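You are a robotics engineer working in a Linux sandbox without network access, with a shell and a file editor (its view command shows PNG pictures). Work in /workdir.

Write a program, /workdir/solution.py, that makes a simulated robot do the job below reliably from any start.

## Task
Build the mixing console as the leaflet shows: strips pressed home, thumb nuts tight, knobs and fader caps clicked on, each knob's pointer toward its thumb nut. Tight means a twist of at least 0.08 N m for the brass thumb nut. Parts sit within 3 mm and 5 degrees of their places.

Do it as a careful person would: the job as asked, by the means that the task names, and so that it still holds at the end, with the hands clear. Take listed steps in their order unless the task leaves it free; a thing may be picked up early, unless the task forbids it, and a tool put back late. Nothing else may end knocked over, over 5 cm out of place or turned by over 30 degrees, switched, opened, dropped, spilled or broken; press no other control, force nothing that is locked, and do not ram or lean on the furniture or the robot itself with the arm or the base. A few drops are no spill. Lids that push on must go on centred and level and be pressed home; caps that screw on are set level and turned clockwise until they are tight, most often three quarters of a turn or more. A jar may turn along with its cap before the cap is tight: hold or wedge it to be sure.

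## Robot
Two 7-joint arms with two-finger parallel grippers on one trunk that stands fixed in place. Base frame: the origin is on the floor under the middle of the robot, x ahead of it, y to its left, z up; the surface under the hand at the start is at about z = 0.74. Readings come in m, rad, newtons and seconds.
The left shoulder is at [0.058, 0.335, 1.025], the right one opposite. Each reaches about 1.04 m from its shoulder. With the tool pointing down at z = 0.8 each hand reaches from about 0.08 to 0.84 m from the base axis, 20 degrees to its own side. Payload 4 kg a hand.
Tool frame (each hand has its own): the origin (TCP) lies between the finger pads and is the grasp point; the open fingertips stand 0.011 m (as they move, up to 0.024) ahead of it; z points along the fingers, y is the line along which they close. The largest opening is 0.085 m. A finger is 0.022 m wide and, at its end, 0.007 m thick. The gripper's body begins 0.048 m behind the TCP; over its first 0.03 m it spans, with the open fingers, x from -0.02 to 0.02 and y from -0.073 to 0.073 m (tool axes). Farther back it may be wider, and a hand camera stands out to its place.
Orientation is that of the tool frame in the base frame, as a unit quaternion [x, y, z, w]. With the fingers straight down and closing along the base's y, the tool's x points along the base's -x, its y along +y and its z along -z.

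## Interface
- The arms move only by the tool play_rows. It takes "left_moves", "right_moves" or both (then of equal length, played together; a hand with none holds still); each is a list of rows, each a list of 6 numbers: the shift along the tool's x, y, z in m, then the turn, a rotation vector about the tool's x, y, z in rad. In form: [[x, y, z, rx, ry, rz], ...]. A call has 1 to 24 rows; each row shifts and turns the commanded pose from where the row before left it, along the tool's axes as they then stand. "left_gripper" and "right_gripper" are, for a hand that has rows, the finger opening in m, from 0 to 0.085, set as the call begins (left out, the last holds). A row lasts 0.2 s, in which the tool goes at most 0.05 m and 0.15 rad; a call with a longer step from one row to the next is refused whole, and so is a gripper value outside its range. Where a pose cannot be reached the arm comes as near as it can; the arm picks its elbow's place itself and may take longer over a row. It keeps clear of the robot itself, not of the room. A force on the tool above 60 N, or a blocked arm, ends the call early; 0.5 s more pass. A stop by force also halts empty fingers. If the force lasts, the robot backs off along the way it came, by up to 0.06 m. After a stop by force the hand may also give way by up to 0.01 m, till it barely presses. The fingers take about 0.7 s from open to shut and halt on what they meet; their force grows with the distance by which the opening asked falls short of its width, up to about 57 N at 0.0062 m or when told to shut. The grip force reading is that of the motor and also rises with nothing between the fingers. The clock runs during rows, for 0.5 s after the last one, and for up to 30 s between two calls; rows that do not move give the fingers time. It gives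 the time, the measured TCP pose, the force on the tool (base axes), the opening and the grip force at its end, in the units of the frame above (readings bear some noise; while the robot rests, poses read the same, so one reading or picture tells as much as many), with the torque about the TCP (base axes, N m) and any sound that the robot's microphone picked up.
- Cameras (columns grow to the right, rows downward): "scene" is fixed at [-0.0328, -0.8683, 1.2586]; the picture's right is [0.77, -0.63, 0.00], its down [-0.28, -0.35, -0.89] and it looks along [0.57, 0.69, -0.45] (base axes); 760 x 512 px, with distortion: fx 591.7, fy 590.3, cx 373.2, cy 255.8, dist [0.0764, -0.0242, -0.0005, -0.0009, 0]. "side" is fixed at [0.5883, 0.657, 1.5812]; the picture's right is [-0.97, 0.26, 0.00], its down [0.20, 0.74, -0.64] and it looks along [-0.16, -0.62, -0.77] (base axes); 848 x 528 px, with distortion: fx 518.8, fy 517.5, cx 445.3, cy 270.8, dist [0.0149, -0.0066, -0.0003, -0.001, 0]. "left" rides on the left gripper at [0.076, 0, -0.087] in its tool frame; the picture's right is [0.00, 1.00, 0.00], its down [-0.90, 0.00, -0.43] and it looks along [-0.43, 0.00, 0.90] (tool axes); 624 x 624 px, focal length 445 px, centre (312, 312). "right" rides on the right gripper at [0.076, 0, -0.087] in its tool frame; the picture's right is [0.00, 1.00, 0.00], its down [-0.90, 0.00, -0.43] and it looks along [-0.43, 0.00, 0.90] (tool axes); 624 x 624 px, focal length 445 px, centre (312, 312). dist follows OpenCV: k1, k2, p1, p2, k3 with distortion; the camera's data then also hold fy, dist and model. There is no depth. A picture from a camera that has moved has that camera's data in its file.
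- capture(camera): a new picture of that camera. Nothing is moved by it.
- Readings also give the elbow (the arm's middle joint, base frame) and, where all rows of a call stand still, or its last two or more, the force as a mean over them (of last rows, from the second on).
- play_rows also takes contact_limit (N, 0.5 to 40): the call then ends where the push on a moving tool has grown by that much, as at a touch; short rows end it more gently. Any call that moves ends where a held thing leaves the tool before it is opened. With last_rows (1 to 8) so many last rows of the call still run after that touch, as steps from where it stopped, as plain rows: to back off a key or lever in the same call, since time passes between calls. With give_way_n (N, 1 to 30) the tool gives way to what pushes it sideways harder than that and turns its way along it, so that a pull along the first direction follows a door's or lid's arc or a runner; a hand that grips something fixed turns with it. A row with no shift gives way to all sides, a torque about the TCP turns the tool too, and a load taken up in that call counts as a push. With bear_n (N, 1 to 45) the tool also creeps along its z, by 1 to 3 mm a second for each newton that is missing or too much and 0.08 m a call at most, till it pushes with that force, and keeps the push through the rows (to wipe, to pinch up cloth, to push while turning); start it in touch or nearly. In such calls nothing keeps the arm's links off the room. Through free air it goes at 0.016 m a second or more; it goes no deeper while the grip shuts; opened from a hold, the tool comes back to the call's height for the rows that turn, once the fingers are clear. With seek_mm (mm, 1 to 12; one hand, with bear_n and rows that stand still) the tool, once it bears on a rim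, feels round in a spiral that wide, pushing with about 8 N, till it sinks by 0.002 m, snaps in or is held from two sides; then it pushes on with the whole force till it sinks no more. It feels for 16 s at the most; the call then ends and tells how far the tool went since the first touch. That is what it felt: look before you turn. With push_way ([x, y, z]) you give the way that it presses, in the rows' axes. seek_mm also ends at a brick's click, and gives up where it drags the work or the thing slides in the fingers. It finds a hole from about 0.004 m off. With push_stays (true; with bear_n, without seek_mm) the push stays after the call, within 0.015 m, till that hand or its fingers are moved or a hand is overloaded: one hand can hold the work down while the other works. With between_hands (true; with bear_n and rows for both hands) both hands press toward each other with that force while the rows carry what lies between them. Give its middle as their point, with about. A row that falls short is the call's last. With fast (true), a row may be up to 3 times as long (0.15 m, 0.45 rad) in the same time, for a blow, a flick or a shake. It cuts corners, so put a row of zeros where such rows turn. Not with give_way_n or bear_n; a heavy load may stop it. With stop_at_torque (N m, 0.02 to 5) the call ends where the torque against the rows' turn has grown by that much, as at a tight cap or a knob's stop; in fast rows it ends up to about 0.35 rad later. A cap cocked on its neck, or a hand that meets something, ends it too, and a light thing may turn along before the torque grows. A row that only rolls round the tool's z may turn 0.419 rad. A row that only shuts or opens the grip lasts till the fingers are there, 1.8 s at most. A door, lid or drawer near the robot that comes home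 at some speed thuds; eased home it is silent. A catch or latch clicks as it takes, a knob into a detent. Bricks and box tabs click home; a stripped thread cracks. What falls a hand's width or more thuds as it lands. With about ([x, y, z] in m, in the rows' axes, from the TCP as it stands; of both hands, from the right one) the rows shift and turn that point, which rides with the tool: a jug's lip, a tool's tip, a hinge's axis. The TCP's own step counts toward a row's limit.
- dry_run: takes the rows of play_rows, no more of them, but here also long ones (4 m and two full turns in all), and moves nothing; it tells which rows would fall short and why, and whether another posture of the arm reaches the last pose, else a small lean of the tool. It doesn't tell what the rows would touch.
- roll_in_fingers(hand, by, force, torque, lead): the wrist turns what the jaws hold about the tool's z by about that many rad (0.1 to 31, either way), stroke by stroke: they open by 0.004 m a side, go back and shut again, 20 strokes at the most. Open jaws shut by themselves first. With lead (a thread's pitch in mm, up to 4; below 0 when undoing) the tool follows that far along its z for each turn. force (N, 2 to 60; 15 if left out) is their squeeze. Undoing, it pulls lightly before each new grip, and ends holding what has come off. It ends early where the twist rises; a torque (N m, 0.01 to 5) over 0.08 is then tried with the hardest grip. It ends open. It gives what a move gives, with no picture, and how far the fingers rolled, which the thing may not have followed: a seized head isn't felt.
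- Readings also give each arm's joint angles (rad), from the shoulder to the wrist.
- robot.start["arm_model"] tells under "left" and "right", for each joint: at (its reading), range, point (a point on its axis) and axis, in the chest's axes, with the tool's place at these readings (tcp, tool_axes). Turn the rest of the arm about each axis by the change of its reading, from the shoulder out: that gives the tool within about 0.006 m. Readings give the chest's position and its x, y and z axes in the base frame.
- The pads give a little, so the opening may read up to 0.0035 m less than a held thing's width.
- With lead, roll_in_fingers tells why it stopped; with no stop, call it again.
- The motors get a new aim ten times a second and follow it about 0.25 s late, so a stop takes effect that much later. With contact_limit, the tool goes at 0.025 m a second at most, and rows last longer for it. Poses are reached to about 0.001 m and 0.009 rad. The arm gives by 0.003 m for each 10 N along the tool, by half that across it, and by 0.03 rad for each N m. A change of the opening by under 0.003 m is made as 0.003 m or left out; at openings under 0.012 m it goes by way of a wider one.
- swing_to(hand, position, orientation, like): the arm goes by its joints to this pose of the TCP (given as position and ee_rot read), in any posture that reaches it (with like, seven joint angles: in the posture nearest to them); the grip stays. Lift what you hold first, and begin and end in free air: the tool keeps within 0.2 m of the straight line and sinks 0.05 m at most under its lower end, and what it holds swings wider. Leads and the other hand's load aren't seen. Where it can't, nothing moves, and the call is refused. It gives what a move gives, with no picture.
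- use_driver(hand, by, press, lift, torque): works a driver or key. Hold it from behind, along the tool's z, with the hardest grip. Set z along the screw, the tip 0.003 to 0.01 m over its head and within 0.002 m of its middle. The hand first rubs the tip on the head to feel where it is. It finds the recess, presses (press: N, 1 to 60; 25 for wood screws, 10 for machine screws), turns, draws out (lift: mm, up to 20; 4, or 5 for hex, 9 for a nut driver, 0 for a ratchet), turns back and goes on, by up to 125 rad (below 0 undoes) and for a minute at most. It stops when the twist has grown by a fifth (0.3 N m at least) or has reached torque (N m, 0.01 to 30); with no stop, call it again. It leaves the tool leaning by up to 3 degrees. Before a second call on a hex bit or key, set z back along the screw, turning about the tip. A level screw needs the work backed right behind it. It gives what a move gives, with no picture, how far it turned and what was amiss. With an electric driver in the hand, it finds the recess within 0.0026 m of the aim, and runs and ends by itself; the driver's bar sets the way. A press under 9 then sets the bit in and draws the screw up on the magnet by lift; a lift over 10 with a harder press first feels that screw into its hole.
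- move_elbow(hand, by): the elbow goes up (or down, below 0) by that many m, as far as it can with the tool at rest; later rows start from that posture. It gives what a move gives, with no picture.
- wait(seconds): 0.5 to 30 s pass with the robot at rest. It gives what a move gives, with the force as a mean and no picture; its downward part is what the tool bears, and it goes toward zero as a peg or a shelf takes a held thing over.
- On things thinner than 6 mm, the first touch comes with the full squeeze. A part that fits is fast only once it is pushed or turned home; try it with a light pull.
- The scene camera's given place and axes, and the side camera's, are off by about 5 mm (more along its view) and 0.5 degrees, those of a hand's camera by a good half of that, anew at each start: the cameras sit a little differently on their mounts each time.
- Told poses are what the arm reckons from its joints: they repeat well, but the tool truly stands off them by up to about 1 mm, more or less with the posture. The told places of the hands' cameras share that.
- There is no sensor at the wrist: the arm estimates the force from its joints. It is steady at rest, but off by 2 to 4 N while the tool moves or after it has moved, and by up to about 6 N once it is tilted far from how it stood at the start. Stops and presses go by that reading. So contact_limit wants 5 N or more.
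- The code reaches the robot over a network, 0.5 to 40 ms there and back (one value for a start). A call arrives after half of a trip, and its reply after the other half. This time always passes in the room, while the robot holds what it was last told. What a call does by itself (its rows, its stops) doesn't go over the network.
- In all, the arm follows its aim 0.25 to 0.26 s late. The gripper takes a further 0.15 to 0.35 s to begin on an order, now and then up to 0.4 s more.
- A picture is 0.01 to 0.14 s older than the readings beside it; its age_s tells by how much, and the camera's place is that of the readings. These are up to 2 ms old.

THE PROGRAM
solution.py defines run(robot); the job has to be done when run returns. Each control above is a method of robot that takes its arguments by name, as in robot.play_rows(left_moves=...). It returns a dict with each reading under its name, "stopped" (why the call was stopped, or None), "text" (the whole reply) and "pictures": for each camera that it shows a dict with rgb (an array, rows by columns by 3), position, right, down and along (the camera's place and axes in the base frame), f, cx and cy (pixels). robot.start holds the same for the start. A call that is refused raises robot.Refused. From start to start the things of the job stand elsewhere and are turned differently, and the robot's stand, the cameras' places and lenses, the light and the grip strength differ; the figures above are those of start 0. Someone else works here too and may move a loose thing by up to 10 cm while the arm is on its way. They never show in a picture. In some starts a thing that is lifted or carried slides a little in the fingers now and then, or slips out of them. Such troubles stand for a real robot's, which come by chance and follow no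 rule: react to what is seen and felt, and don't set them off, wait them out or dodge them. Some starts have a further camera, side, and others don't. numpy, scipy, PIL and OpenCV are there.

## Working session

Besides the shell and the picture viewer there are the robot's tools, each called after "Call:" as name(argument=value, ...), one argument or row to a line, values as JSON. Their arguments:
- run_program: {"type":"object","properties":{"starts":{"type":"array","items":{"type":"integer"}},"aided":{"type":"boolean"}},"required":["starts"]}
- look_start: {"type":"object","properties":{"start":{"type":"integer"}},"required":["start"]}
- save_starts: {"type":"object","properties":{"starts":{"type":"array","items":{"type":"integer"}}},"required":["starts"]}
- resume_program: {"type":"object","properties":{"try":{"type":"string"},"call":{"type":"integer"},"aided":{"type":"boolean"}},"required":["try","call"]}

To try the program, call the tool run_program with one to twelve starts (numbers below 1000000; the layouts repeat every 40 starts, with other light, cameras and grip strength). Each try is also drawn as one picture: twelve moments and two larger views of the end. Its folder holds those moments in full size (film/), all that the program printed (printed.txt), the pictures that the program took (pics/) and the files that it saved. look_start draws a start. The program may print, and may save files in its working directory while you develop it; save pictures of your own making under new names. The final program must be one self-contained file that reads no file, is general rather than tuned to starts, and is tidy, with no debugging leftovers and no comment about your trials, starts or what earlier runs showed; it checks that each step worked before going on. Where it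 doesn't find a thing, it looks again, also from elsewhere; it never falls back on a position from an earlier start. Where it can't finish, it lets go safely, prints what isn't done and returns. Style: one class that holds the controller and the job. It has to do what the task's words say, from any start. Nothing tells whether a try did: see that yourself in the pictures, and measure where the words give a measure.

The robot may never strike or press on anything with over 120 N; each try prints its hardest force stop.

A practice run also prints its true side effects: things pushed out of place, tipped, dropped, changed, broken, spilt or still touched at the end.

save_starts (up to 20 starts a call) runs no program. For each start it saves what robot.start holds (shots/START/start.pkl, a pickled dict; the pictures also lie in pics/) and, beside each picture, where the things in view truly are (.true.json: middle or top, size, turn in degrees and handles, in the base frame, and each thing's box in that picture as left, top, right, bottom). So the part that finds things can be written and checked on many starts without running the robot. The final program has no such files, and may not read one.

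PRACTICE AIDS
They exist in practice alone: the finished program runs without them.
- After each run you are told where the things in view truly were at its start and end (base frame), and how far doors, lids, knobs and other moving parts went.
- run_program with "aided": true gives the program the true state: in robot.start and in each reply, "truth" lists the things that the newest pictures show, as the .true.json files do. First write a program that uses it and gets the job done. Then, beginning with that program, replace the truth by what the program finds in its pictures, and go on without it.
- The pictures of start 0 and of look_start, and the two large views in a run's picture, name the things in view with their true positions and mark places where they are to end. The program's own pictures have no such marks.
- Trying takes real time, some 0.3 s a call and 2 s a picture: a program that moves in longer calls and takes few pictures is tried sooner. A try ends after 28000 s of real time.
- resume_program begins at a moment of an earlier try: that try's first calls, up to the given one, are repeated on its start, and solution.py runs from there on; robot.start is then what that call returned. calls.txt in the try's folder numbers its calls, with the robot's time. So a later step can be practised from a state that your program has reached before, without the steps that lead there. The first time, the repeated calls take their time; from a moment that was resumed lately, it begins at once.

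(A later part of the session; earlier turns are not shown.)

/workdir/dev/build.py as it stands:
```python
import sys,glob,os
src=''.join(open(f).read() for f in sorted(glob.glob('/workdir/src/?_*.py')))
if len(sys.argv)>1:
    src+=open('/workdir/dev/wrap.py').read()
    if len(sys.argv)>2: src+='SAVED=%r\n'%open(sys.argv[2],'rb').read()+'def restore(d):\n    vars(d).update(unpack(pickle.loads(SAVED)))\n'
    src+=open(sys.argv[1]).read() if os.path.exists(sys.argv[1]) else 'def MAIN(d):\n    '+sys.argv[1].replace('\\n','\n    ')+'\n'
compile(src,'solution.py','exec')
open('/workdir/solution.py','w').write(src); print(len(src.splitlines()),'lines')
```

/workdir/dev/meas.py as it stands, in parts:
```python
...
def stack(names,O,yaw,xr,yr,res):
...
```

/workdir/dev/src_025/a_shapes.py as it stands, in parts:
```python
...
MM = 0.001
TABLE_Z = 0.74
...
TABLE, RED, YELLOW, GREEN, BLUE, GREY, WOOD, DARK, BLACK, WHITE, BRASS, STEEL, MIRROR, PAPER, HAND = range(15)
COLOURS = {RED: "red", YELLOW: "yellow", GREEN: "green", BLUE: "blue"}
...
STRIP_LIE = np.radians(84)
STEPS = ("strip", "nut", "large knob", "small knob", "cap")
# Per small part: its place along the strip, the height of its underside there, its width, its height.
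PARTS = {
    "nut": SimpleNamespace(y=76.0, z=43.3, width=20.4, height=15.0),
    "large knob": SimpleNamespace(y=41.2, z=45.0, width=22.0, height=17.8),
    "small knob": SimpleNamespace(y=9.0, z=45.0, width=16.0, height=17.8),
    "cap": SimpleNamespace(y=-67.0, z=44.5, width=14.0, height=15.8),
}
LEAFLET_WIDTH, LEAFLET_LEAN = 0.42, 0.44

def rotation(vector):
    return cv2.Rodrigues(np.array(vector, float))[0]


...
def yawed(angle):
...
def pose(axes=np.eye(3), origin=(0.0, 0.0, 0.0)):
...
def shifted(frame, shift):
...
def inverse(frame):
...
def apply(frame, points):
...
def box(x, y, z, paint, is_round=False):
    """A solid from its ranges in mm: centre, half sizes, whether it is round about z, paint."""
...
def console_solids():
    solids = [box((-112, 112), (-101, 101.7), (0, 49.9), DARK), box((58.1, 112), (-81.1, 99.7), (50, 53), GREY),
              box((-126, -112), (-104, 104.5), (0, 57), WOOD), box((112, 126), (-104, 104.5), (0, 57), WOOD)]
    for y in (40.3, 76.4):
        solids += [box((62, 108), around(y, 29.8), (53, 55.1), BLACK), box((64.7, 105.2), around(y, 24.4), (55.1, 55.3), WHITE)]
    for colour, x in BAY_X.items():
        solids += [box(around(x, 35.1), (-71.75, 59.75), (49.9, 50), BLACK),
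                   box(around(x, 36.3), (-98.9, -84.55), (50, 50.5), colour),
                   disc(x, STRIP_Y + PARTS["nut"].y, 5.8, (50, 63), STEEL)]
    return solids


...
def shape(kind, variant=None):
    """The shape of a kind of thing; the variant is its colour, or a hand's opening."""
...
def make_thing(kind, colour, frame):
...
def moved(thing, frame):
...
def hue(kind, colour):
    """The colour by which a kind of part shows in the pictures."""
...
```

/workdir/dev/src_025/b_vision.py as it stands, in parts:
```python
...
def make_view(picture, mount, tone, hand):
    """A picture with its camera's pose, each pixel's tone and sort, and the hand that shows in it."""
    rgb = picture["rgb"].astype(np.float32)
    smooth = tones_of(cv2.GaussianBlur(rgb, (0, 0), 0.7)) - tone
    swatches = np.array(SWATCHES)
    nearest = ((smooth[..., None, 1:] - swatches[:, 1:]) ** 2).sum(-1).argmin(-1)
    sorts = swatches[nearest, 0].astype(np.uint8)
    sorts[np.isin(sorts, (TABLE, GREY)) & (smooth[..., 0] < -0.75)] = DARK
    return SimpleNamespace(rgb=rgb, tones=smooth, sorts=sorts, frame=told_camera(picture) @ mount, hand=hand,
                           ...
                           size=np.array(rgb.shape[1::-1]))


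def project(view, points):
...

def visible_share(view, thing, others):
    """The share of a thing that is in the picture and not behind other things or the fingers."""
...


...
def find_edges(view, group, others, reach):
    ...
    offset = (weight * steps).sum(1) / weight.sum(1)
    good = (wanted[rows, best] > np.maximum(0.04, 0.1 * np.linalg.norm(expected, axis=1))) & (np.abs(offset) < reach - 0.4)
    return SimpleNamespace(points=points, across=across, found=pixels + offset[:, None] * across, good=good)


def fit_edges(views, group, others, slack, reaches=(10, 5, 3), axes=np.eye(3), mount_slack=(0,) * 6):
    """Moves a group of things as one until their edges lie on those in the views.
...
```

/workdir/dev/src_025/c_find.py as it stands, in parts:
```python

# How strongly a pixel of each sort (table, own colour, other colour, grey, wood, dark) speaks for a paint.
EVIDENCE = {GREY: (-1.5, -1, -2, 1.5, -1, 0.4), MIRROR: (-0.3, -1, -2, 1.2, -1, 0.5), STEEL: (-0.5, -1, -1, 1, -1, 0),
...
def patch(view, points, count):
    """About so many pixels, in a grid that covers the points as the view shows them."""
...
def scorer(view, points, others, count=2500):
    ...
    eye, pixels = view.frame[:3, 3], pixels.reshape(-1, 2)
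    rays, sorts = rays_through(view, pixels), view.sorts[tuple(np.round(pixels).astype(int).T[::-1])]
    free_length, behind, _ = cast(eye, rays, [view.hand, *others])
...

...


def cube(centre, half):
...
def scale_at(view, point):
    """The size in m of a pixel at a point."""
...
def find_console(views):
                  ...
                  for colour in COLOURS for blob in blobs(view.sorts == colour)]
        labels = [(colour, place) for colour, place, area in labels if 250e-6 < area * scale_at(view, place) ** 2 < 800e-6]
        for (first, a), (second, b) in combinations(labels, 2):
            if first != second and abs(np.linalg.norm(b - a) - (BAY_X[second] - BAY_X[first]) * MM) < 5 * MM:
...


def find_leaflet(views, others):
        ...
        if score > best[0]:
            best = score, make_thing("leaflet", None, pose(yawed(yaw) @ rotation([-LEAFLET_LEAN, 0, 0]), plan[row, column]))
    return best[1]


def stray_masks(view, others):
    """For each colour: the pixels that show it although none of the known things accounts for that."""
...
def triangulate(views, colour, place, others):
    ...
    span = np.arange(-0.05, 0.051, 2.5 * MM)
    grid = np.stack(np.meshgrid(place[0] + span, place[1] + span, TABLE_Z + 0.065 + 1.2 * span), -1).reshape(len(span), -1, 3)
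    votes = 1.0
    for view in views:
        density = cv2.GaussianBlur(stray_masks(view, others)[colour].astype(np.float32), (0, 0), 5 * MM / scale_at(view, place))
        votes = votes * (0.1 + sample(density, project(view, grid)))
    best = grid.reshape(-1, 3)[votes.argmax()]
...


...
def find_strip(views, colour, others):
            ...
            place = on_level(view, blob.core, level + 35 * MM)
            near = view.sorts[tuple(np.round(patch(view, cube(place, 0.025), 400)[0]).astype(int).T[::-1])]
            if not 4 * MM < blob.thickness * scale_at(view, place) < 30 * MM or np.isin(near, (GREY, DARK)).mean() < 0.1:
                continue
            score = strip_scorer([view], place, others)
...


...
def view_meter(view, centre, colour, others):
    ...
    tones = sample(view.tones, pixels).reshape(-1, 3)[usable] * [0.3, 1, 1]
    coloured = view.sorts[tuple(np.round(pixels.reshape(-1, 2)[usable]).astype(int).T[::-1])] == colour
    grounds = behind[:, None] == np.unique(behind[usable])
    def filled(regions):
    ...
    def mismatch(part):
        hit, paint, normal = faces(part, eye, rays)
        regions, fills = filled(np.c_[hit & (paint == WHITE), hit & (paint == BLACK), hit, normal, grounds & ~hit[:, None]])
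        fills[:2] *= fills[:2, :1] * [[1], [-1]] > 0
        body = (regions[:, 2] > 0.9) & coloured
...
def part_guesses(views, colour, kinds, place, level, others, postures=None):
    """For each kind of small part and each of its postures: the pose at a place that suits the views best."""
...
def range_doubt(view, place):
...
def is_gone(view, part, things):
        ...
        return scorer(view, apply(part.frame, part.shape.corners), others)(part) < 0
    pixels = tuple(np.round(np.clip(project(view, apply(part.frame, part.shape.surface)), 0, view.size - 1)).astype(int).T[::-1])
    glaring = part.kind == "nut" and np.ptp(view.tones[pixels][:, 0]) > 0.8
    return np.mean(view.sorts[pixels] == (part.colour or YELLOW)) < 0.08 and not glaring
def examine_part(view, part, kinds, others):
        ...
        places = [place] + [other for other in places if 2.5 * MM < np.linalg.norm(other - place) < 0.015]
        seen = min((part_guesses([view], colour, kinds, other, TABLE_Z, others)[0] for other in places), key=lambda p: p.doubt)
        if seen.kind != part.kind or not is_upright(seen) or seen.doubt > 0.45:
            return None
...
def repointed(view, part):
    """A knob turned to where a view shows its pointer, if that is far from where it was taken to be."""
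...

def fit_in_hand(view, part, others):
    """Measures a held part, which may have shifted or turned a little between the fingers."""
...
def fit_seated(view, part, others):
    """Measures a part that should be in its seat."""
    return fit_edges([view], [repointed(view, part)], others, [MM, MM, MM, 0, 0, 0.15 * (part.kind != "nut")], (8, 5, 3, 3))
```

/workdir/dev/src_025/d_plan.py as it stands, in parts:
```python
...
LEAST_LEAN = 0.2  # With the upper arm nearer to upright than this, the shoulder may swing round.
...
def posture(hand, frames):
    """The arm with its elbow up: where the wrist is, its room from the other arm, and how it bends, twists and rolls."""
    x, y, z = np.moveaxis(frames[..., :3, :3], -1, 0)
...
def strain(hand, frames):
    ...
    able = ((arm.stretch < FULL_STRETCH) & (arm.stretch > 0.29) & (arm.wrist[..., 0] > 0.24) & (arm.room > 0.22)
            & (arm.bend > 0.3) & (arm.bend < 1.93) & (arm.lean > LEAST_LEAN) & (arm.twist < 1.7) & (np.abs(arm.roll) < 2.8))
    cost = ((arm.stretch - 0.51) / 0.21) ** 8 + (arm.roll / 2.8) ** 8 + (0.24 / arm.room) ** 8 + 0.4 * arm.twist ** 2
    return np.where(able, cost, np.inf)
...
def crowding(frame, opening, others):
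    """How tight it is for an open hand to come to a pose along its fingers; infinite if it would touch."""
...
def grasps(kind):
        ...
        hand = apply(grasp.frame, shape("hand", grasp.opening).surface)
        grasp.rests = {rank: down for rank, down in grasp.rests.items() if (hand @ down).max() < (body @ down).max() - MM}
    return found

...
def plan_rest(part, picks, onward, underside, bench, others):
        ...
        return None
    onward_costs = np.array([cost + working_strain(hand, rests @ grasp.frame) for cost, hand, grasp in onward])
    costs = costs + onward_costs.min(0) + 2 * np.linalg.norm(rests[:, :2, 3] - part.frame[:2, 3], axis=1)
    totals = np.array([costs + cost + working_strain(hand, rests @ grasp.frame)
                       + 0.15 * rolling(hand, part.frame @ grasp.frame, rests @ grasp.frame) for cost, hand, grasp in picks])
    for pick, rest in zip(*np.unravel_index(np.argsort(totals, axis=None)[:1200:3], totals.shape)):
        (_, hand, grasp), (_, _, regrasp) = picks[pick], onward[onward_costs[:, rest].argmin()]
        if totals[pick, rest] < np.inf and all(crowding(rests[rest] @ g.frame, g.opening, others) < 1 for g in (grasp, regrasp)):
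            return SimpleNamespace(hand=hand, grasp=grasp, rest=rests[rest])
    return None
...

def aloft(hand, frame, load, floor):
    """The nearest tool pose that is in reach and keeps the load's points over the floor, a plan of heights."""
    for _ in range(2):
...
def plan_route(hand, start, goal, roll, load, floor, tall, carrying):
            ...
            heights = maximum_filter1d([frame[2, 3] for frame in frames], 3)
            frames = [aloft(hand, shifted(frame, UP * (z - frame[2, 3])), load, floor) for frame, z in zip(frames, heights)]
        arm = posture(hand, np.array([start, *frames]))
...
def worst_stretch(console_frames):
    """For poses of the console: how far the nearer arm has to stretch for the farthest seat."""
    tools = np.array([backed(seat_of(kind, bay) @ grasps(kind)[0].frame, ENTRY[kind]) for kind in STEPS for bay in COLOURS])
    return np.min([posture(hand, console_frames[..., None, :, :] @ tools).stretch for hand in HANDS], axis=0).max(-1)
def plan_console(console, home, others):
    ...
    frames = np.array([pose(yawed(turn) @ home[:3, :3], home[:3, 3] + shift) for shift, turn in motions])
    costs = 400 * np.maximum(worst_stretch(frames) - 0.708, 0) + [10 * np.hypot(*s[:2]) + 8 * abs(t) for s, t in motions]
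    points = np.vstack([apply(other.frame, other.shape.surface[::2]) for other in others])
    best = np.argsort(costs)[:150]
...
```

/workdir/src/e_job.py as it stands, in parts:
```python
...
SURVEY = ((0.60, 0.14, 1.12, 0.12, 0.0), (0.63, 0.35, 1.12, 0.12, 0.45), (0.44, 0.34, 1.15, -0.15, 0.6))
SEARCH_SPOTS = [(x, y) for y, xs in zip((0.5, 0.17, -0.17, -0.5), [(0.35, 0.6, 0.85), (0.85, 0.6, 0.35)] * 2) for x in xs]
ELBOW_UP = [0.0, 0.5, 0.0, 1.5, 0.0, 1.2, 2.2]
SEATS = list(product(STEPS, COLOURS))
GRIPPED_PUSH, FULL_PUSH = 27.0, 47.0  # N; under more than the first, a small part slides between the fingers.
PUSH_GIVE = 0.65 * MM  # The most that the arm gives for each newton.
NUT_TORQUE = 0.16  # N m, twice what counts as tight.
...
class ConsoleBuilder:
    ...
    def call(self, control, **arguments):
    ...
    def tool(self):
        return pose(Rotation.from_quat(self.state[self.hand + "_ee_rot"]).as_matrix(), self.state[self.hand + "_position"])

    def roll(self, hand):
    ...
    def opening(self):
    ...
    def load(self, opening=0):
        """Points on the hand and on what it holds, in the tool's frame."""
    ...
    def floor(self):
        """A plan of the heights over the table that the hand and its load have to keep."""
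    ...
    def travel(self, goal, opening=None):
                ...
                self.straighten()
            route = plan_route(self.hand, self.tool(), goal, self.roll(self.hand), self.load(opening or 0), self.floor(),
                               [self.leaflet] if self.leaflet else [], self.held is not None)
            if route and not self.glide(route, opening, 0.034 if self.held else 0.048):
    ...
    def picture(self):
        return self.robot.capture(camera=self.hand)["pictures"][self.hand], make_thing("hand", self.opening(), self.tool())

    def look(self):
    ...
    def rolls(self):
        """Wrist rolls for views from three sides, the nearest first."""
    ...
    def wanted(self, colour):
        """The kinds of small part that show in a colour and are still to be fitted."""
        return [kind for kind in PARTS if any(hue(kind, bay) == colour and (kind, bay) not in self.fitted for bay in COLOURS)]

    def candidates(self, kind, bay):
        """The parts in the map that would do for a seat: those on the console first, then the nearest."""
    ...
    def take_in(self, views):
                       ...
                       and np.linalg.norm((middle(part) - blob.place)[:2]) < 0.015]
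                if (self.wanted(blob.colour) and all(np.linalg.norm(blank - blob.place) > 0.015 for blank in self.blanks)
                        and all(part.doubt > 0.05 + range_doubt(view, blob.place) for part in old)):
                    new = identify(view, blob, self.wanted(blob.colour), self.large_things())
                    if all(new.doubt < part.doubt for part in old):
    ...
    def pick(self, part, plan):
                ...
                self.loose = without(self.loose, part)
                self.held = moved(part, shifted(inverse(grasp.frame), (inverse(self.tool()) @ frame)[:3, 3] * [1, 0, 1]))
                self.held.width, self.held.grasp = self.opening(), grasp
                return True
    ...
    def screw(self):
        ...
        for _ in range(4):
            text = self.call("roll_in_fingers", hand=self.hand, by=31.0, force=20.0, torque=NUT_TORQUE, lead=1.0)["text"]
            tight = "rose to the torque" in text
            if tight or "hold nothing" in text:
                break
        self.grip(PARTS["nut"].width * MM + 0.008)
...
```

```bash
cd /workdir; python3 - <<'E'
def edit(p,pairs):
    s=open(p).read()
    for a,b in pairs:
        assert s.count(a)==1,a
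        s=s.replace(a,b)
    open(p,'w').write(s)
edit('src/a_shapes.py',[
('''(53, 55.1), BLACK), box((64.7''','''(53, 55.1), BLACK),
                   box((64.7'''),
])
edit('src/b_vision.py',[
('''    good = (wanted[rows, best] > np.maximum(0.04, 0.1 * np.linalg.norm(expected, axis=1))) & (np.abs(offset) < reach - 0.4)
''','''    strong = wanted[rows, best] > np.maximum(0.04, 0.1 * np.linalg.norm(expected, axis=1))
    good = strong & (np.abs(offset) < reach - 0.4)
'''),
('''def visible_share(''','''def nearest(view, pixels):
    """The indices of the view's pixels that are nearest to some places in it."""
    return tuple(np.round(np.clip(pixels.reshape(-1, 2), 0, view.size - 1)).astype(int).T[::-1])


def visible_share('''),
('''    nearest = ((smooth[..., None, 1:] - swatches[:, 1:]) ** 2).sum(-1).argmin(-1)
    sorts = swatches[nearest, 0].astype(np.uint8)
''','''    closest = ((smooth[..., None, 1:] - swatches[:, 1:]) ** 2).sum(-1).argmin(-1)
    sorts = swatches[closest, 0].astype(np.uint8)
'''),
])
edit('src/c_find.py',[
('''view.sorts[tuple(np.round(pixels).astype(int).T[::-1])]''','''view.sorts[nearest(view, pixels)]'''),
('''in labels if 250e-6 < area * scale_at(view, place) ** 2 < 800e-6]''','''in labels
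                  if 250e-6 < area * scale_at(view, place) ** 2 < 800e-6]'''),
('''            best = score, make_thing("leaflet", None, pose(yawed(yaw) @ rotation([-LEAFLET_LEAN, 0, 0]), plan[row, column]))
''','''            frame = pose(yawed(yaw) @ rotation([-LEAFLET_LEAN, 0, 0]), plan[row, column])
            best = score, make_thing("leaflet", None, frame)
'''),
('''    grid = np.stack(np.meshgrid(place[0] + span, place[1] + span, TABLE_Z + 0.065 + 1.2 * span), -1).reshape(len(span), -1, 3)
    votes = 1.0
''','''    grid = np.stack(np.meshgrid(place[0] + span, place[1] + span, TABLE_Z + 0.065 + 1.2 * span), -1)
    grid, votes = grid.reshape(len(span), -1, 3), 1.0
'''),
('''        density = cv2.GaussianBlur(stray_masks(view, others)[colour].astype(np.float32), (0, 0), 5 * MM / scale_at(view, place))
''','''        stray = stray_masks(view, others)[colour].astype(np.float32)
        density = cv2.GaussianBlur(stray, (0, 0), 5 * MM / scale_at(view, place))
'''),
('''            near = view.sorts[tuple(np.round(patch(view, cube(place, 0.025), 400)[0]).astype(int).T[::-1])]
            if not 4 * MM < blob.thickness * scale_at(view, place) < 30 * MM or np.isin(near, (GREY, DARK)).mean() < 0.1:
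''','''            metal = np.isin(view.sorts[nearest(view, patch(view, cube(place, 0.025), 400)[0])], (GREY, DARK))
            if not 4 * MM < blob.thickness * scale_at(view, place) < 30 * MM or metal.mean() < 0.1:
'''),
('''view.sorts[tuple(np.round(pixels.reshape(-1, 2)[usable]).astype(int).T[::-1])] == colour''','''view.sorts[nearest(view, pixels)][usable] == colour'''),
('''        regions, fills = filled(np.c_[hit & (paint == WHITE), hit & (paint == BLACK), hit, normal, grounds & ~hit[:, None]])
''','''        marks = np.c_[hit & (paint == WHITE), hit & (paint == BLACK)]
        regions, fills = filled(np.c_[marks, hit, normal, grounds & ~hit[:, None]])
'''),
('''    pixels = tuple(np.round(np.clip(project(view, apply(part.frame, part.shape.surface)), 0, view.size - 1)).astype(int).T[::-1])
''','''    pixels = nearest(view, project(view, apply(part.frame, part.shape.surface)))
'''),
('''        seen = min((part_guesses([view], colour, kinds, other, TABLE_Z, others)[0] for other in places), key=lambda p: p.doubt)
''','''        guesses = [part_guesses([view], colour, kinds, other, TABLE_Z, others)[0] for other in places]
        seen = min(guesses, key=lambda guess: guess.doubt)
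'''),
('''    return fit_edges([view], [repointed(view, part)], others, [MM, MM, MM, 0, 0, 0.15 * (part.kind != "nut")], (8, 5, 3, 3))
''','''    slack = [MM, MM, MM, 0, 0, 0.15 * (part.kind != "nut")]
    return fit_edges([view], [repointed(view, part)], others, slack, (8, 5, 3, 3))
'''),
('''def fit_in_hand(''','''def fit_in_hand('''),
('''# How strongly a pixel of each sort''','''# Finding things

# How strongly a pixel of each sort'''),
])
edit('src/d_plan.py',[
('''"""The arm with its elbow up: where the wrist is, its room from the other arm, and how it bends, twists and rolls."""''','''"""The arm with its elbow up: its wrist's place, its room from the other arm, its bend, twist and roll."""'''),
('''(arm.lean > LEAST_LEAN) & (arm.twist < 1.7) & (np.abs(arm.roll) < 2.8))''','''(arm.lean > LEAST_LEAN)
            & (arm.twist < 1.7) & (np.abs(arm.roll) < 2.8))'''),
('''in grasp.rests.items() if (hand @ down).max() < (body @ down).max() - MM}''','''in grasp.rests.items()
                       if (hand @ down).max() < (body @ down).max() - MM}'''),
('''rests @ grasp.frame) for cost, hand, grasp in picks])''','''rests @ grasp.frame)
                       for cost, hand, grasp in picks])'''),
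('''        if totals[pick, rest] < np.inf and all(crowding(rests[rest] @ g.frame, g.opening, others) < 1 for g in (grasp, regrasp)):
''','''        roomy = (crowding(rests[rest] @ hold.frame, hold.opening, others) < 1 for hold in (grasp, regrasp))
        if totals[pick, rest] < np.inf and all(roomy):
'''),
('''load, floor) for frame, z in zip(frames, heights)]''','''load, floor)
                      for frame, z in zip(frames, heights)]'''),
('''ENTRY[kind]) for kind in STEPS for bay in COLOURS])''','''ENTRY[kind]) for kind, bay in SEATS])'''),
('''    costs = 400 * np.maximum(worst_stretch(frames) - 0.708, 0) + [10 * np.hypot(*s[:2]) + 8 * abs(t) for s, t in motions]
''','''    costs = np.array([10 * np.linalg.norm(shift) + 8 * abs(turn) for shift, turn in motions])
    costs += 400 * np.maximum(worst_stretch(frames) - 0.708, 0)
'''),
])
edit('src/a_shapes.py',[
('''"small knob", "cap")
''','''"small knob", "cap")
SEATS = list(product(STEPS, COLOURS))
'''),
('''def rotation(vector):''','''# Poses and shapes

def rotation(vector):'''),
])
edit('src/e_job.py',[
('''SEATS = list(product(STEPS, COLOURS))
''',''),
('''SEARCH_SPOTS = [(x, y) for y, xs in zip((0.5, 0.17, -0.17, -0.5), [(0.35, 0.6, 0.85), (0.85, 0.6, 0.35)] * 2) for x in xs]
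''','''SEARCH_SPOTS = [(x, y) for row, y in enumerate((0.5, 0.17, -0.17, -0.5)) for x in (0.35, 0.6, 0.85)[::(-1) ** row]]
'''),
('''        return pose(Rotation.from_quat(self.state[self.hand + "_ee_rot"]).as_matrix(), self.state[self.hand + "_position"])
''','''        axes = Rotation.from_quat(self.state[self.hand + "_ee_rot"]).as_matrix()
        return pose(axes, self.state[self.hand + "_position"])
'''),
('''self.load(opening or 0), self.floor(),
                               [self.leaflet]''','''self.load(opening or 0),
                               self.floor(), [self.leaflet]'''),
('''        return self.robot.capture(camera=self.hand)["pictures"][self.hand], make_thing("hand", self.opening(), self.tool())
''','''        picture = self.robot.capture(camera=self.hand)["pictures"][self.hand]
        return picture, make_thing("hand", self.opening(), self.tool())
'''),
('''        return [kind for kind in PARTS if any(hue(kind, bay) == colour and (kind, bay) not in self.fitted for bay in COLOURS)]
''','''        return [kind for kind in PARTS
                if any(hue(kind, bay) == colour and (kind, bay) not in self.fitted for bay in COLOURS)]
'''),
('''                if (self.wanted(blob.colour) and all(np.linalg.norm(blank - blob.place) > 0.015 for blank in self.blanks)
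                        and all(part.doubt > 0.05 + range_doubt(view, blob.place) for part in old)):
''','''                fresh = all(np.linalg.norm(blank - blob.place) > 0.015 for blank in self.blanks)
                clearer = all(part.doubt > 0.05 + range_doubt(view, blob.place) for part in old)
                if self.wanted(blob.colour) and fresh and clearer:
'''),
('''                self.held = moved(part, shifted(inverse(grasp.frame), (inverse(self.tool()) @ frame)[:3, 3] * [1, 0, 1]))
''','''                shortfall = (inverse(self.tool()) @ frame)[:3, 3] * [1, 0, 1]
                self.held = moved(part, shifted(inverse(grasp.frame), shortfall))
'''),
('''            text = self.call("roll_in_fingers", hand=self.hand, by=31.0, force=20.0, torque=NUT_TORQUE, lead=1.0)["text"]
            tight = "rose to the torque" in text
            if tight or "hold nothing" in text:
''','''            self.call("roll_in_fingers", hand=self.hand, by=31.0, force=20.0, torque=NUT_TORQUE, lead=1.0)
            tight = "rose to the torque" in self.state["text"]
            if tight or "hold nothing" in self.state["text"]:
'''),
])
E
awk 'length>120{print FILENAME":"FNR": "length": "$0}' src/?_*.py; grep -n "nearest" src/*.py | grep -v '"""' | cut -c1-140
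python3 dev/build.py 'restore(d)\nd.fill("nut", BLUE)' runs/025_start38/s0264.pkl
```

```text
src/b_vision.py:65:def nearest(view, pixels):
src/c_find.py:32:    rays, sorts = rays_through(view, pixels), view.sorts[nearest(view, pixels)]
src/c_find.py:204:            metal = np.isin(view.sorts[nearest(view, patch(view, cube(place, 0.025), 400)[0])], (GREY, DARK))
src/c_find.py:268:    coloured = view.sorts[nearest(view, pixels)][usable] == colour
src/c_find.py:398:    pixels = nearest(view, project(view, apply(part.frame, part.shape.surface)))
2088 lines
```

Call:
resume_program(
  try="runs/025_start38",
  call=264,
  aided=true,
)

```text
start 38: the program ran to its end; ended at 1315 s after 113 calls; force stops 0; side effects: none; picture: runs/026_start38/film.png
truly, at the start (base frame, m): console frame middle [0.534, -0.086, 0.772], turned -90.0 degrees; red channel strip middle [0.603, -0.324, 0.76], turned 91.0 degrees; yellow channel strip middle [0.594, 0.091, 0.772], turned -87.0 degrees; green channel strip middle [0.58, 0.203, 0.772], turned -94.0 degrees; blue channel strip middle [0.553, -0.257, 0.772], turned -95.0 degrees; brass thumb nut middle [0.796, -0.449, 0.747], turned 88.0 degrees; brass thumb nut middle [0.531, -0.443, 0.747], turned 57.0 degrees; brass thumb nut middle [0.461, 0.451, 0.747], turned 17.0 degrees; brass thumb nut middle [0.564, 0.259, 0.747], turned 149.0 degrees; large red knob middle [0.395, 0.402, 0.749], turned -85.0 degrees; large yellow knob middle [0.613, -0.4, 0.749], turned -138.0 degrees; large green knob middle [0.759, -0.419, 0.749], turned 3.0 degrees; large blue knob middle [0.487, 0.3, 0.749], turned 93.0 degrees; small red knob middle [0.362, 0.028, 0.749], turned 175.0 degrees; small yellow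 knob middle [0.673, -0.146, 0.749], turned -6.0 degrees; small green knob middle [0.542, -0.55, 0.749], turned 79.0 degrees
truly, at the end (base frame, m): console frame middle [0.534, -0.086, 0.772], turned -91.0 degrees; red channel strip middle [0.543, 0.004, 0.783], turned -91.0 degrees; yellow channel strip middle [0.543, -0.038, 0.783], turned -91.0 degrees; green channel strip middle [0.543, -0.08, 0.783], turned -91.0 degrees; blue channel strip middle [0.542, -0.122, 0.783], turned -91.0 degrees; brass thumb nut middle [0.619, -0.081, 0.801], turned 0.0 degrees; brass thumb nut middle [0.619, 0.003, 0.801], turned -22.0 degrees; brass thumb nut middle [0.618, -0.123, 0.801], turned -161.0 degrees; brass thumb nut middle [0.619, -0.039, 0.801], turned 61.0 degrees; large red knob middle [0.395, 0.402, 0.749], turned -85.0 degrees; large yellow knob middle [0.613, -0.4, 0.749], turned -138.0 degrees; large green knob middle [0.759, -0.419, 0.749], turned 3.0 degrees; large blue knob middle [0.487, 0.3, 0.749], turned 93.0 degrees; small red knob middle [0.362, 0.028, 0.749], turned 175.0 degrees; small yellow knob middle [0.673, -0.146, 0.749], turned -6.0 degrees; small green knob middle [0.542, -0.55, 0.749], turned 79.0 degrees
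thumb nut of the blue strip: the nut has slipped
t 1315.2 real 1317 calls 377
```

```bash
cd /workdir; grep -v "^   c[0-9]* t[0-9]* .*\] w.* r[-0-9./]* $" runs/026_start38/log.txt | grep -v "      fit\|look_at\|take_in" | cut -c1-190
```

```text
== bring nut blue call 264 real 941
 pick nut [489.2 51.7 740.0|-0.0 t0.0] right tool [489.2 62.3 773.6|-90.0 t11.0] rest [475.0 125.0 740.0|-120.0 t0.0]
   c268 PIC v045 examine
  examine None
 REPLAN
 INSPECT nut None [489.2 51.7 740.0|-0.0 t0.0] False 0.00
 inspected [('nut', None, '[489.0 52.5 755.0|0.0 t0.0]')]
 pick nut [489.0 52.5 755.0|0.0 t0.0] left tool [489.0 68.7 766.4|-90.0 t45.0] rest [597.4 218.0 750.2|160.0 t90.0]
   c278 PIC v049 examine
  examine [488.8 55.6 755.0|0.0 t0.0]
   c286 t998 l n7 L [593.3 206.9 767.9|-109.8 t44.8] w20.5 [ 1.2 -1.9 -3.4] q1.0,1.2,0.8 r-1.80/-2.39 ['stopped in row 7 (left hand): the force on the tool changed by as much as was asked; t
 pick nut [597.4 218.0 750.2|160.0 t90.0] left tool [606.5 242.8 766.4|-110.0 t45.0] rest [525.0 125.0 740.0|-40.0 t0.0]
   c290 PIC v050 examine
  examine [597.1 222.2 750.2|160.4 t90.0]
   c301 t1020 l n7 L [535.6 137.2 768.5|50.3 t44.8] w20.8 [-1.   2.2 -1.8] q-0.2,1.2,-0.6 r2.14/2.50 ['stopped in row 7 (left hand): the force on the tool changed by as much as was asked; th
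 pick nut [525.0 125.0 740.0|-40.0 t0.0] right tool [525.0 125.0 769.7|-40.0 t0.0] rest None
   c306 PIC v051 examine
  examine [526.0 125.3 740.1|-40.0 t0.0]
   c314 t1042 r n13  [543.8 74.9 852.9|-50.4 t0.6] w0.0 [ 1.8 -0.1  0.4] q0.5,1.0,-0.5 r-1.35/-1.57 ['stopped in row 5 (right hand): the held thing left the tool; the commanded pose is now t
!!  RuntimeError('the nut has slipped')
!! attempt bring RuntimeError('the nut has slipped')
== bring nut blue call 317 real 1051
 pick nut [548.7 87.2 740.0|-0.0 t0.0] right tool [548.7 87.2 769.7|-90.0 t0.0] rest None
   c319 PIC v053 examine
  examine None
 REPLAN
 INSPECT nut None [548.7 87.2 740.0|-0.0 t0.0] False 0.00
 inspected [('nut', None, '[551.1 96.2 750.2|163.3 t90.0]')]
 pick nut [551.1 96.2 750.2|163.3 t90.0] left tool [548.9 89.0 768.0|73.3 t0.0] rest [497.4 207.0 750.2|-160.0 t90.0]
   c328 PIC v057 examine
  examine [550.4 96.8 750.2|162.9 t90.0]
   c338 t1089 l n7 L [500.7 199.2 768.5|110.0 t0.2] w20.8 [-0.1  0.3 -0.5] q0.1,0.8,-0.2 r0.71/0.92 ['stopped in row 7 (left hand): the force on the tool changed by as much as was asked; the
 pick nut [497.4 207.0 750.2|-160.0 t90.0] left tool [506.5 182.2 766.4|-70.0 t45.0] rest [500.0 125.0 740.0|140.0 t0.0]
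   c343 PIC v058 examine
  examine [499.1 205.0 750.2|-159.2 t90.0]
   c352 t1111 l n8 L [510.4 137.5 765.3|-129.9 t44.9] w20.8 [ 0.   1.4 -2.1] q0.0,1.1,-0.0 r-0.61/-0.60 ['stopped in row 8 (left hand): the force on the tool changed by as much as was asked;
 pick nut [500.0 125.0 740.0|140.0 t0.0] right tool [500.0 125.0 769.7|140.0 t0.0] rest None
   c357 PIC v059 examine
  examine [499.9 124.9 740.1|140.0 t0.0]
   c367 PIC v060 aim
  aim ('[618.1 -121.7 823.9|-90.6 t0.0]', 'held', '[-0.4 0.9 29.3|-0.0 t0.0]')
   c371 t1140 r n4 L [618.3 -122.2 829.0|-90.6 t0.2] w20.1 [1.6 0.1 1.8] q0.2,0.9,-0.4 r-0.98/-1.20 ['stopped in row 4 (right hand): the force on the tool changed by as much as was asked; th
   c372 t1203 r n0  [618.5 -122.3 826.7|19.8 t0.9] w30.7 [ 1.7  1.  -1.3] q0.7,0.9,0.7 r2.77/-3.12 ['fingers rolled: 16.93', 'strokes: 6']
   c373 t1275 r n0  [618.2 -122.2 823.9|19.2 t1.3] w31.3 [ 1.2 -0.2 -0.3] q0.7,0.9,0.7 r2.78/-3.09 ['fingers rolled: 15.708', 'strokes: 6']
   c374 t1313 r n0  [617.8 -122.4 823.4|145.5 t1.3] w30.7 [1.1 0.5 0.8] q0.4,0.9,0.2 r0.88/0.98 ['fingers rolled: 4.73', 'strokes: 4', 'stopped: the twist at the wrist rose to the torque ask
   c377 PIC v061 check_seat
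```

```bash
cd /workdir; python3 dev/build.py; ls runs | sed 's/.*start//' | sort -nu | tr '\n' ' '; echo; grep -n "#" solution.py | cut -c1-170; grep -n "open(\|pickle\|truth\|print(" solution.py; sed -n 1,50p solution.py
```

```text
1991 lines
0 1 2 3 4 5 6 7 8 9 10 11 12 13 14 15 16 17 18 19 20 21 22 23 24 25 26 27 28 29 30 31 32 33 34 35 36 37 38 
23:# Brightness, red/green and blue/green of each paint, as logarithms relative to the table top.
30:# The console's frame: x across the bays, y toward the studs.  A strip's frame has the same axes.
38:# Per small part: its place along the strip, the height of its underside there, its width, its height.
48:# Poses and shapes
326:# Seeing
328:# Typical tones (red/green, blue/green) of each kind of pixel, in light, sheen and shade.
493:# Finding things
495:# How strongly a pixel of each sort (table, own colour, other colour, grey, wood, dark) speaks for a paint.
942:# Planning
945:IDLE_ELBOWS = {"left": np.array([0.31, -0.32, 1.35]), "right": np.array([0.31, 0.32, 1.35])}  # Those of the other arm.
947:LEAST_LEAN = 0.2  # With the upper arm nearer to upright than this, the shoulder may swing round.
952:RELAY_COST = 5.0  # What it costs to set a part down and pick it up once more.
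954:# How high over its seat a part is stopped when it misses its bay, stud, shaft or lever.
1304:# The job
1306:# Left-hand poses (x, y, z, forward lean, spin) from which its camera covers its half of the bench.
1310:GRIPPED_PUSH, FULL_PUSH = 27.0, 47.0  # N; under more than the first, a small part slides between the fingers.
1311:PUSH_GIVE = 0.65 * MM  # The most that the arm gives for each newton.
1312:NUT_TORQUE = 0.16  # N m, twice what counts as tight.
1313:POINTER_SLACK = 0.05  # rad
1314:OVERREACH = 3.5 * MM  # A grasp that turns a small part over is shallow, so the hand aims a little past it.
1341:        self.snaps = 0  # How many more snaps than pops were heard since a part was brought to its seat.
1342:        self.popped = False  # Whether a fit was heard to come loose.
1346:        self.lead = None  # Where a part was last lost from the map.
1347:        self.blanks = []  # Places where a close look showed nothing.
1348:        self.misgrips = []  # Tool poses at which a grip failed.
1350:    # Moving
1469:    # Looking
1663:    # Handling
1917:                self.snaps = 1  # It lies in its seat and holds against a pull.
1960:            print(f"{name_of(*seat)}: {trouble}" if seat else trouble)
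1987:        print("Not done: " + ", ".join(undone) if undone else "The console is built.")
"""Builds the mixing console: strips, thumb nuts, large knobs, small knobs, fader caps.

Every thing is a small set of boxes and cylinders.  These shapes serve to find the things in
the hand cameras' pictures, to measure their poses from their edges, and to keep the hands clear.
"""
from functools import lru_cache, reduce
from itertools import combinations, islice, product
from types import SimpleNamespace

import cv2
import numpy as np
from scipy.ndimage import maximum_filter1d
from scipy.signal import detrend
from scipy.spatial.transform import Rotation

MM = 0.001
TABLE_Z = 0.74
UP = np.array([0.0, 0.0, 1.0])
HANDS = ("left", "right")

TABLE, RED, YELLOW, GREEN, BLUE, GREY, WOOD, DARK, BLACK, WHITE, BRASS, STEEL, MIRROR, PAPER, HAND = range(15)
COLOURS = {RED: "red", YELLOW: "yellow", GREEN: "green", BLUE: "blue"}
# Brightness, red/green and blue/green of each paint, as logarithms relative to the table top.
TONES = np.array([
    [0.0, 0.0, 0.0], [-0.7, 0.9, 0.15], [-0.2, 0.0, -0.7], [-0.7, -0.68, -0.17], [-0.7, -0.5, 0.7],
    [-0.1, -0.12, 0.27], [-0.7, 0.2, 0.05], [-1.0, -0.12, 0.27], [-1.7, -0.1, 0.25],
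    [0.1, -0.12, 0.25], [-0.3, 0.15, -0.75], [-0.3, -0.1, 0.22], [-0.4, -0.05, 0.1],
    [0.1, -0.12, 0.25], [-1.7, -0.1, 0.25]])

# The console's frame: x across the bays, y toward the studs.  A strip's frame has the same axes.
BAY_X = {RED: -90.0, YELLOW: -48.0, GREEN: -6.0, BLUE: 36.0}
STRIP_Y, STRIP_Z, TAB_Y = 9.25, 10.0, -23.0
PLATE_TOP = 43.2
DECK_Z = TABLE_Z + (STRIP_Z + PLATE_TOP) * MM
STRIP_LIE = np.radians(84)
STEPS = ("strip", "nut", "large knob", "small knob", "cap")
SEATS = list(product(STEPS, COLOURS))
# Per small part: its place along the strip, the height of its underside there, its width, its height.
PARTS = {
    "nut": SimpleNamespace(y=76.0, z=43.3, width=20.4, height=15.0),
    "large knob": SimpleNamespace(y=41.2, z=45.0, width=22.0, height=17.8),
    "small knob": SimpleNamespace(y=9.0, z=45.0, width=16.0, height=17.8),
    "cap": SimpleNamespace(y=-67.0, z=44.5, width=14.0, height=15.8),
}
LEAFLET_WIDTH, LEAFLET_LEAN = 0.42, 0.44


# Poses and shapes

def rotation(vector):
```

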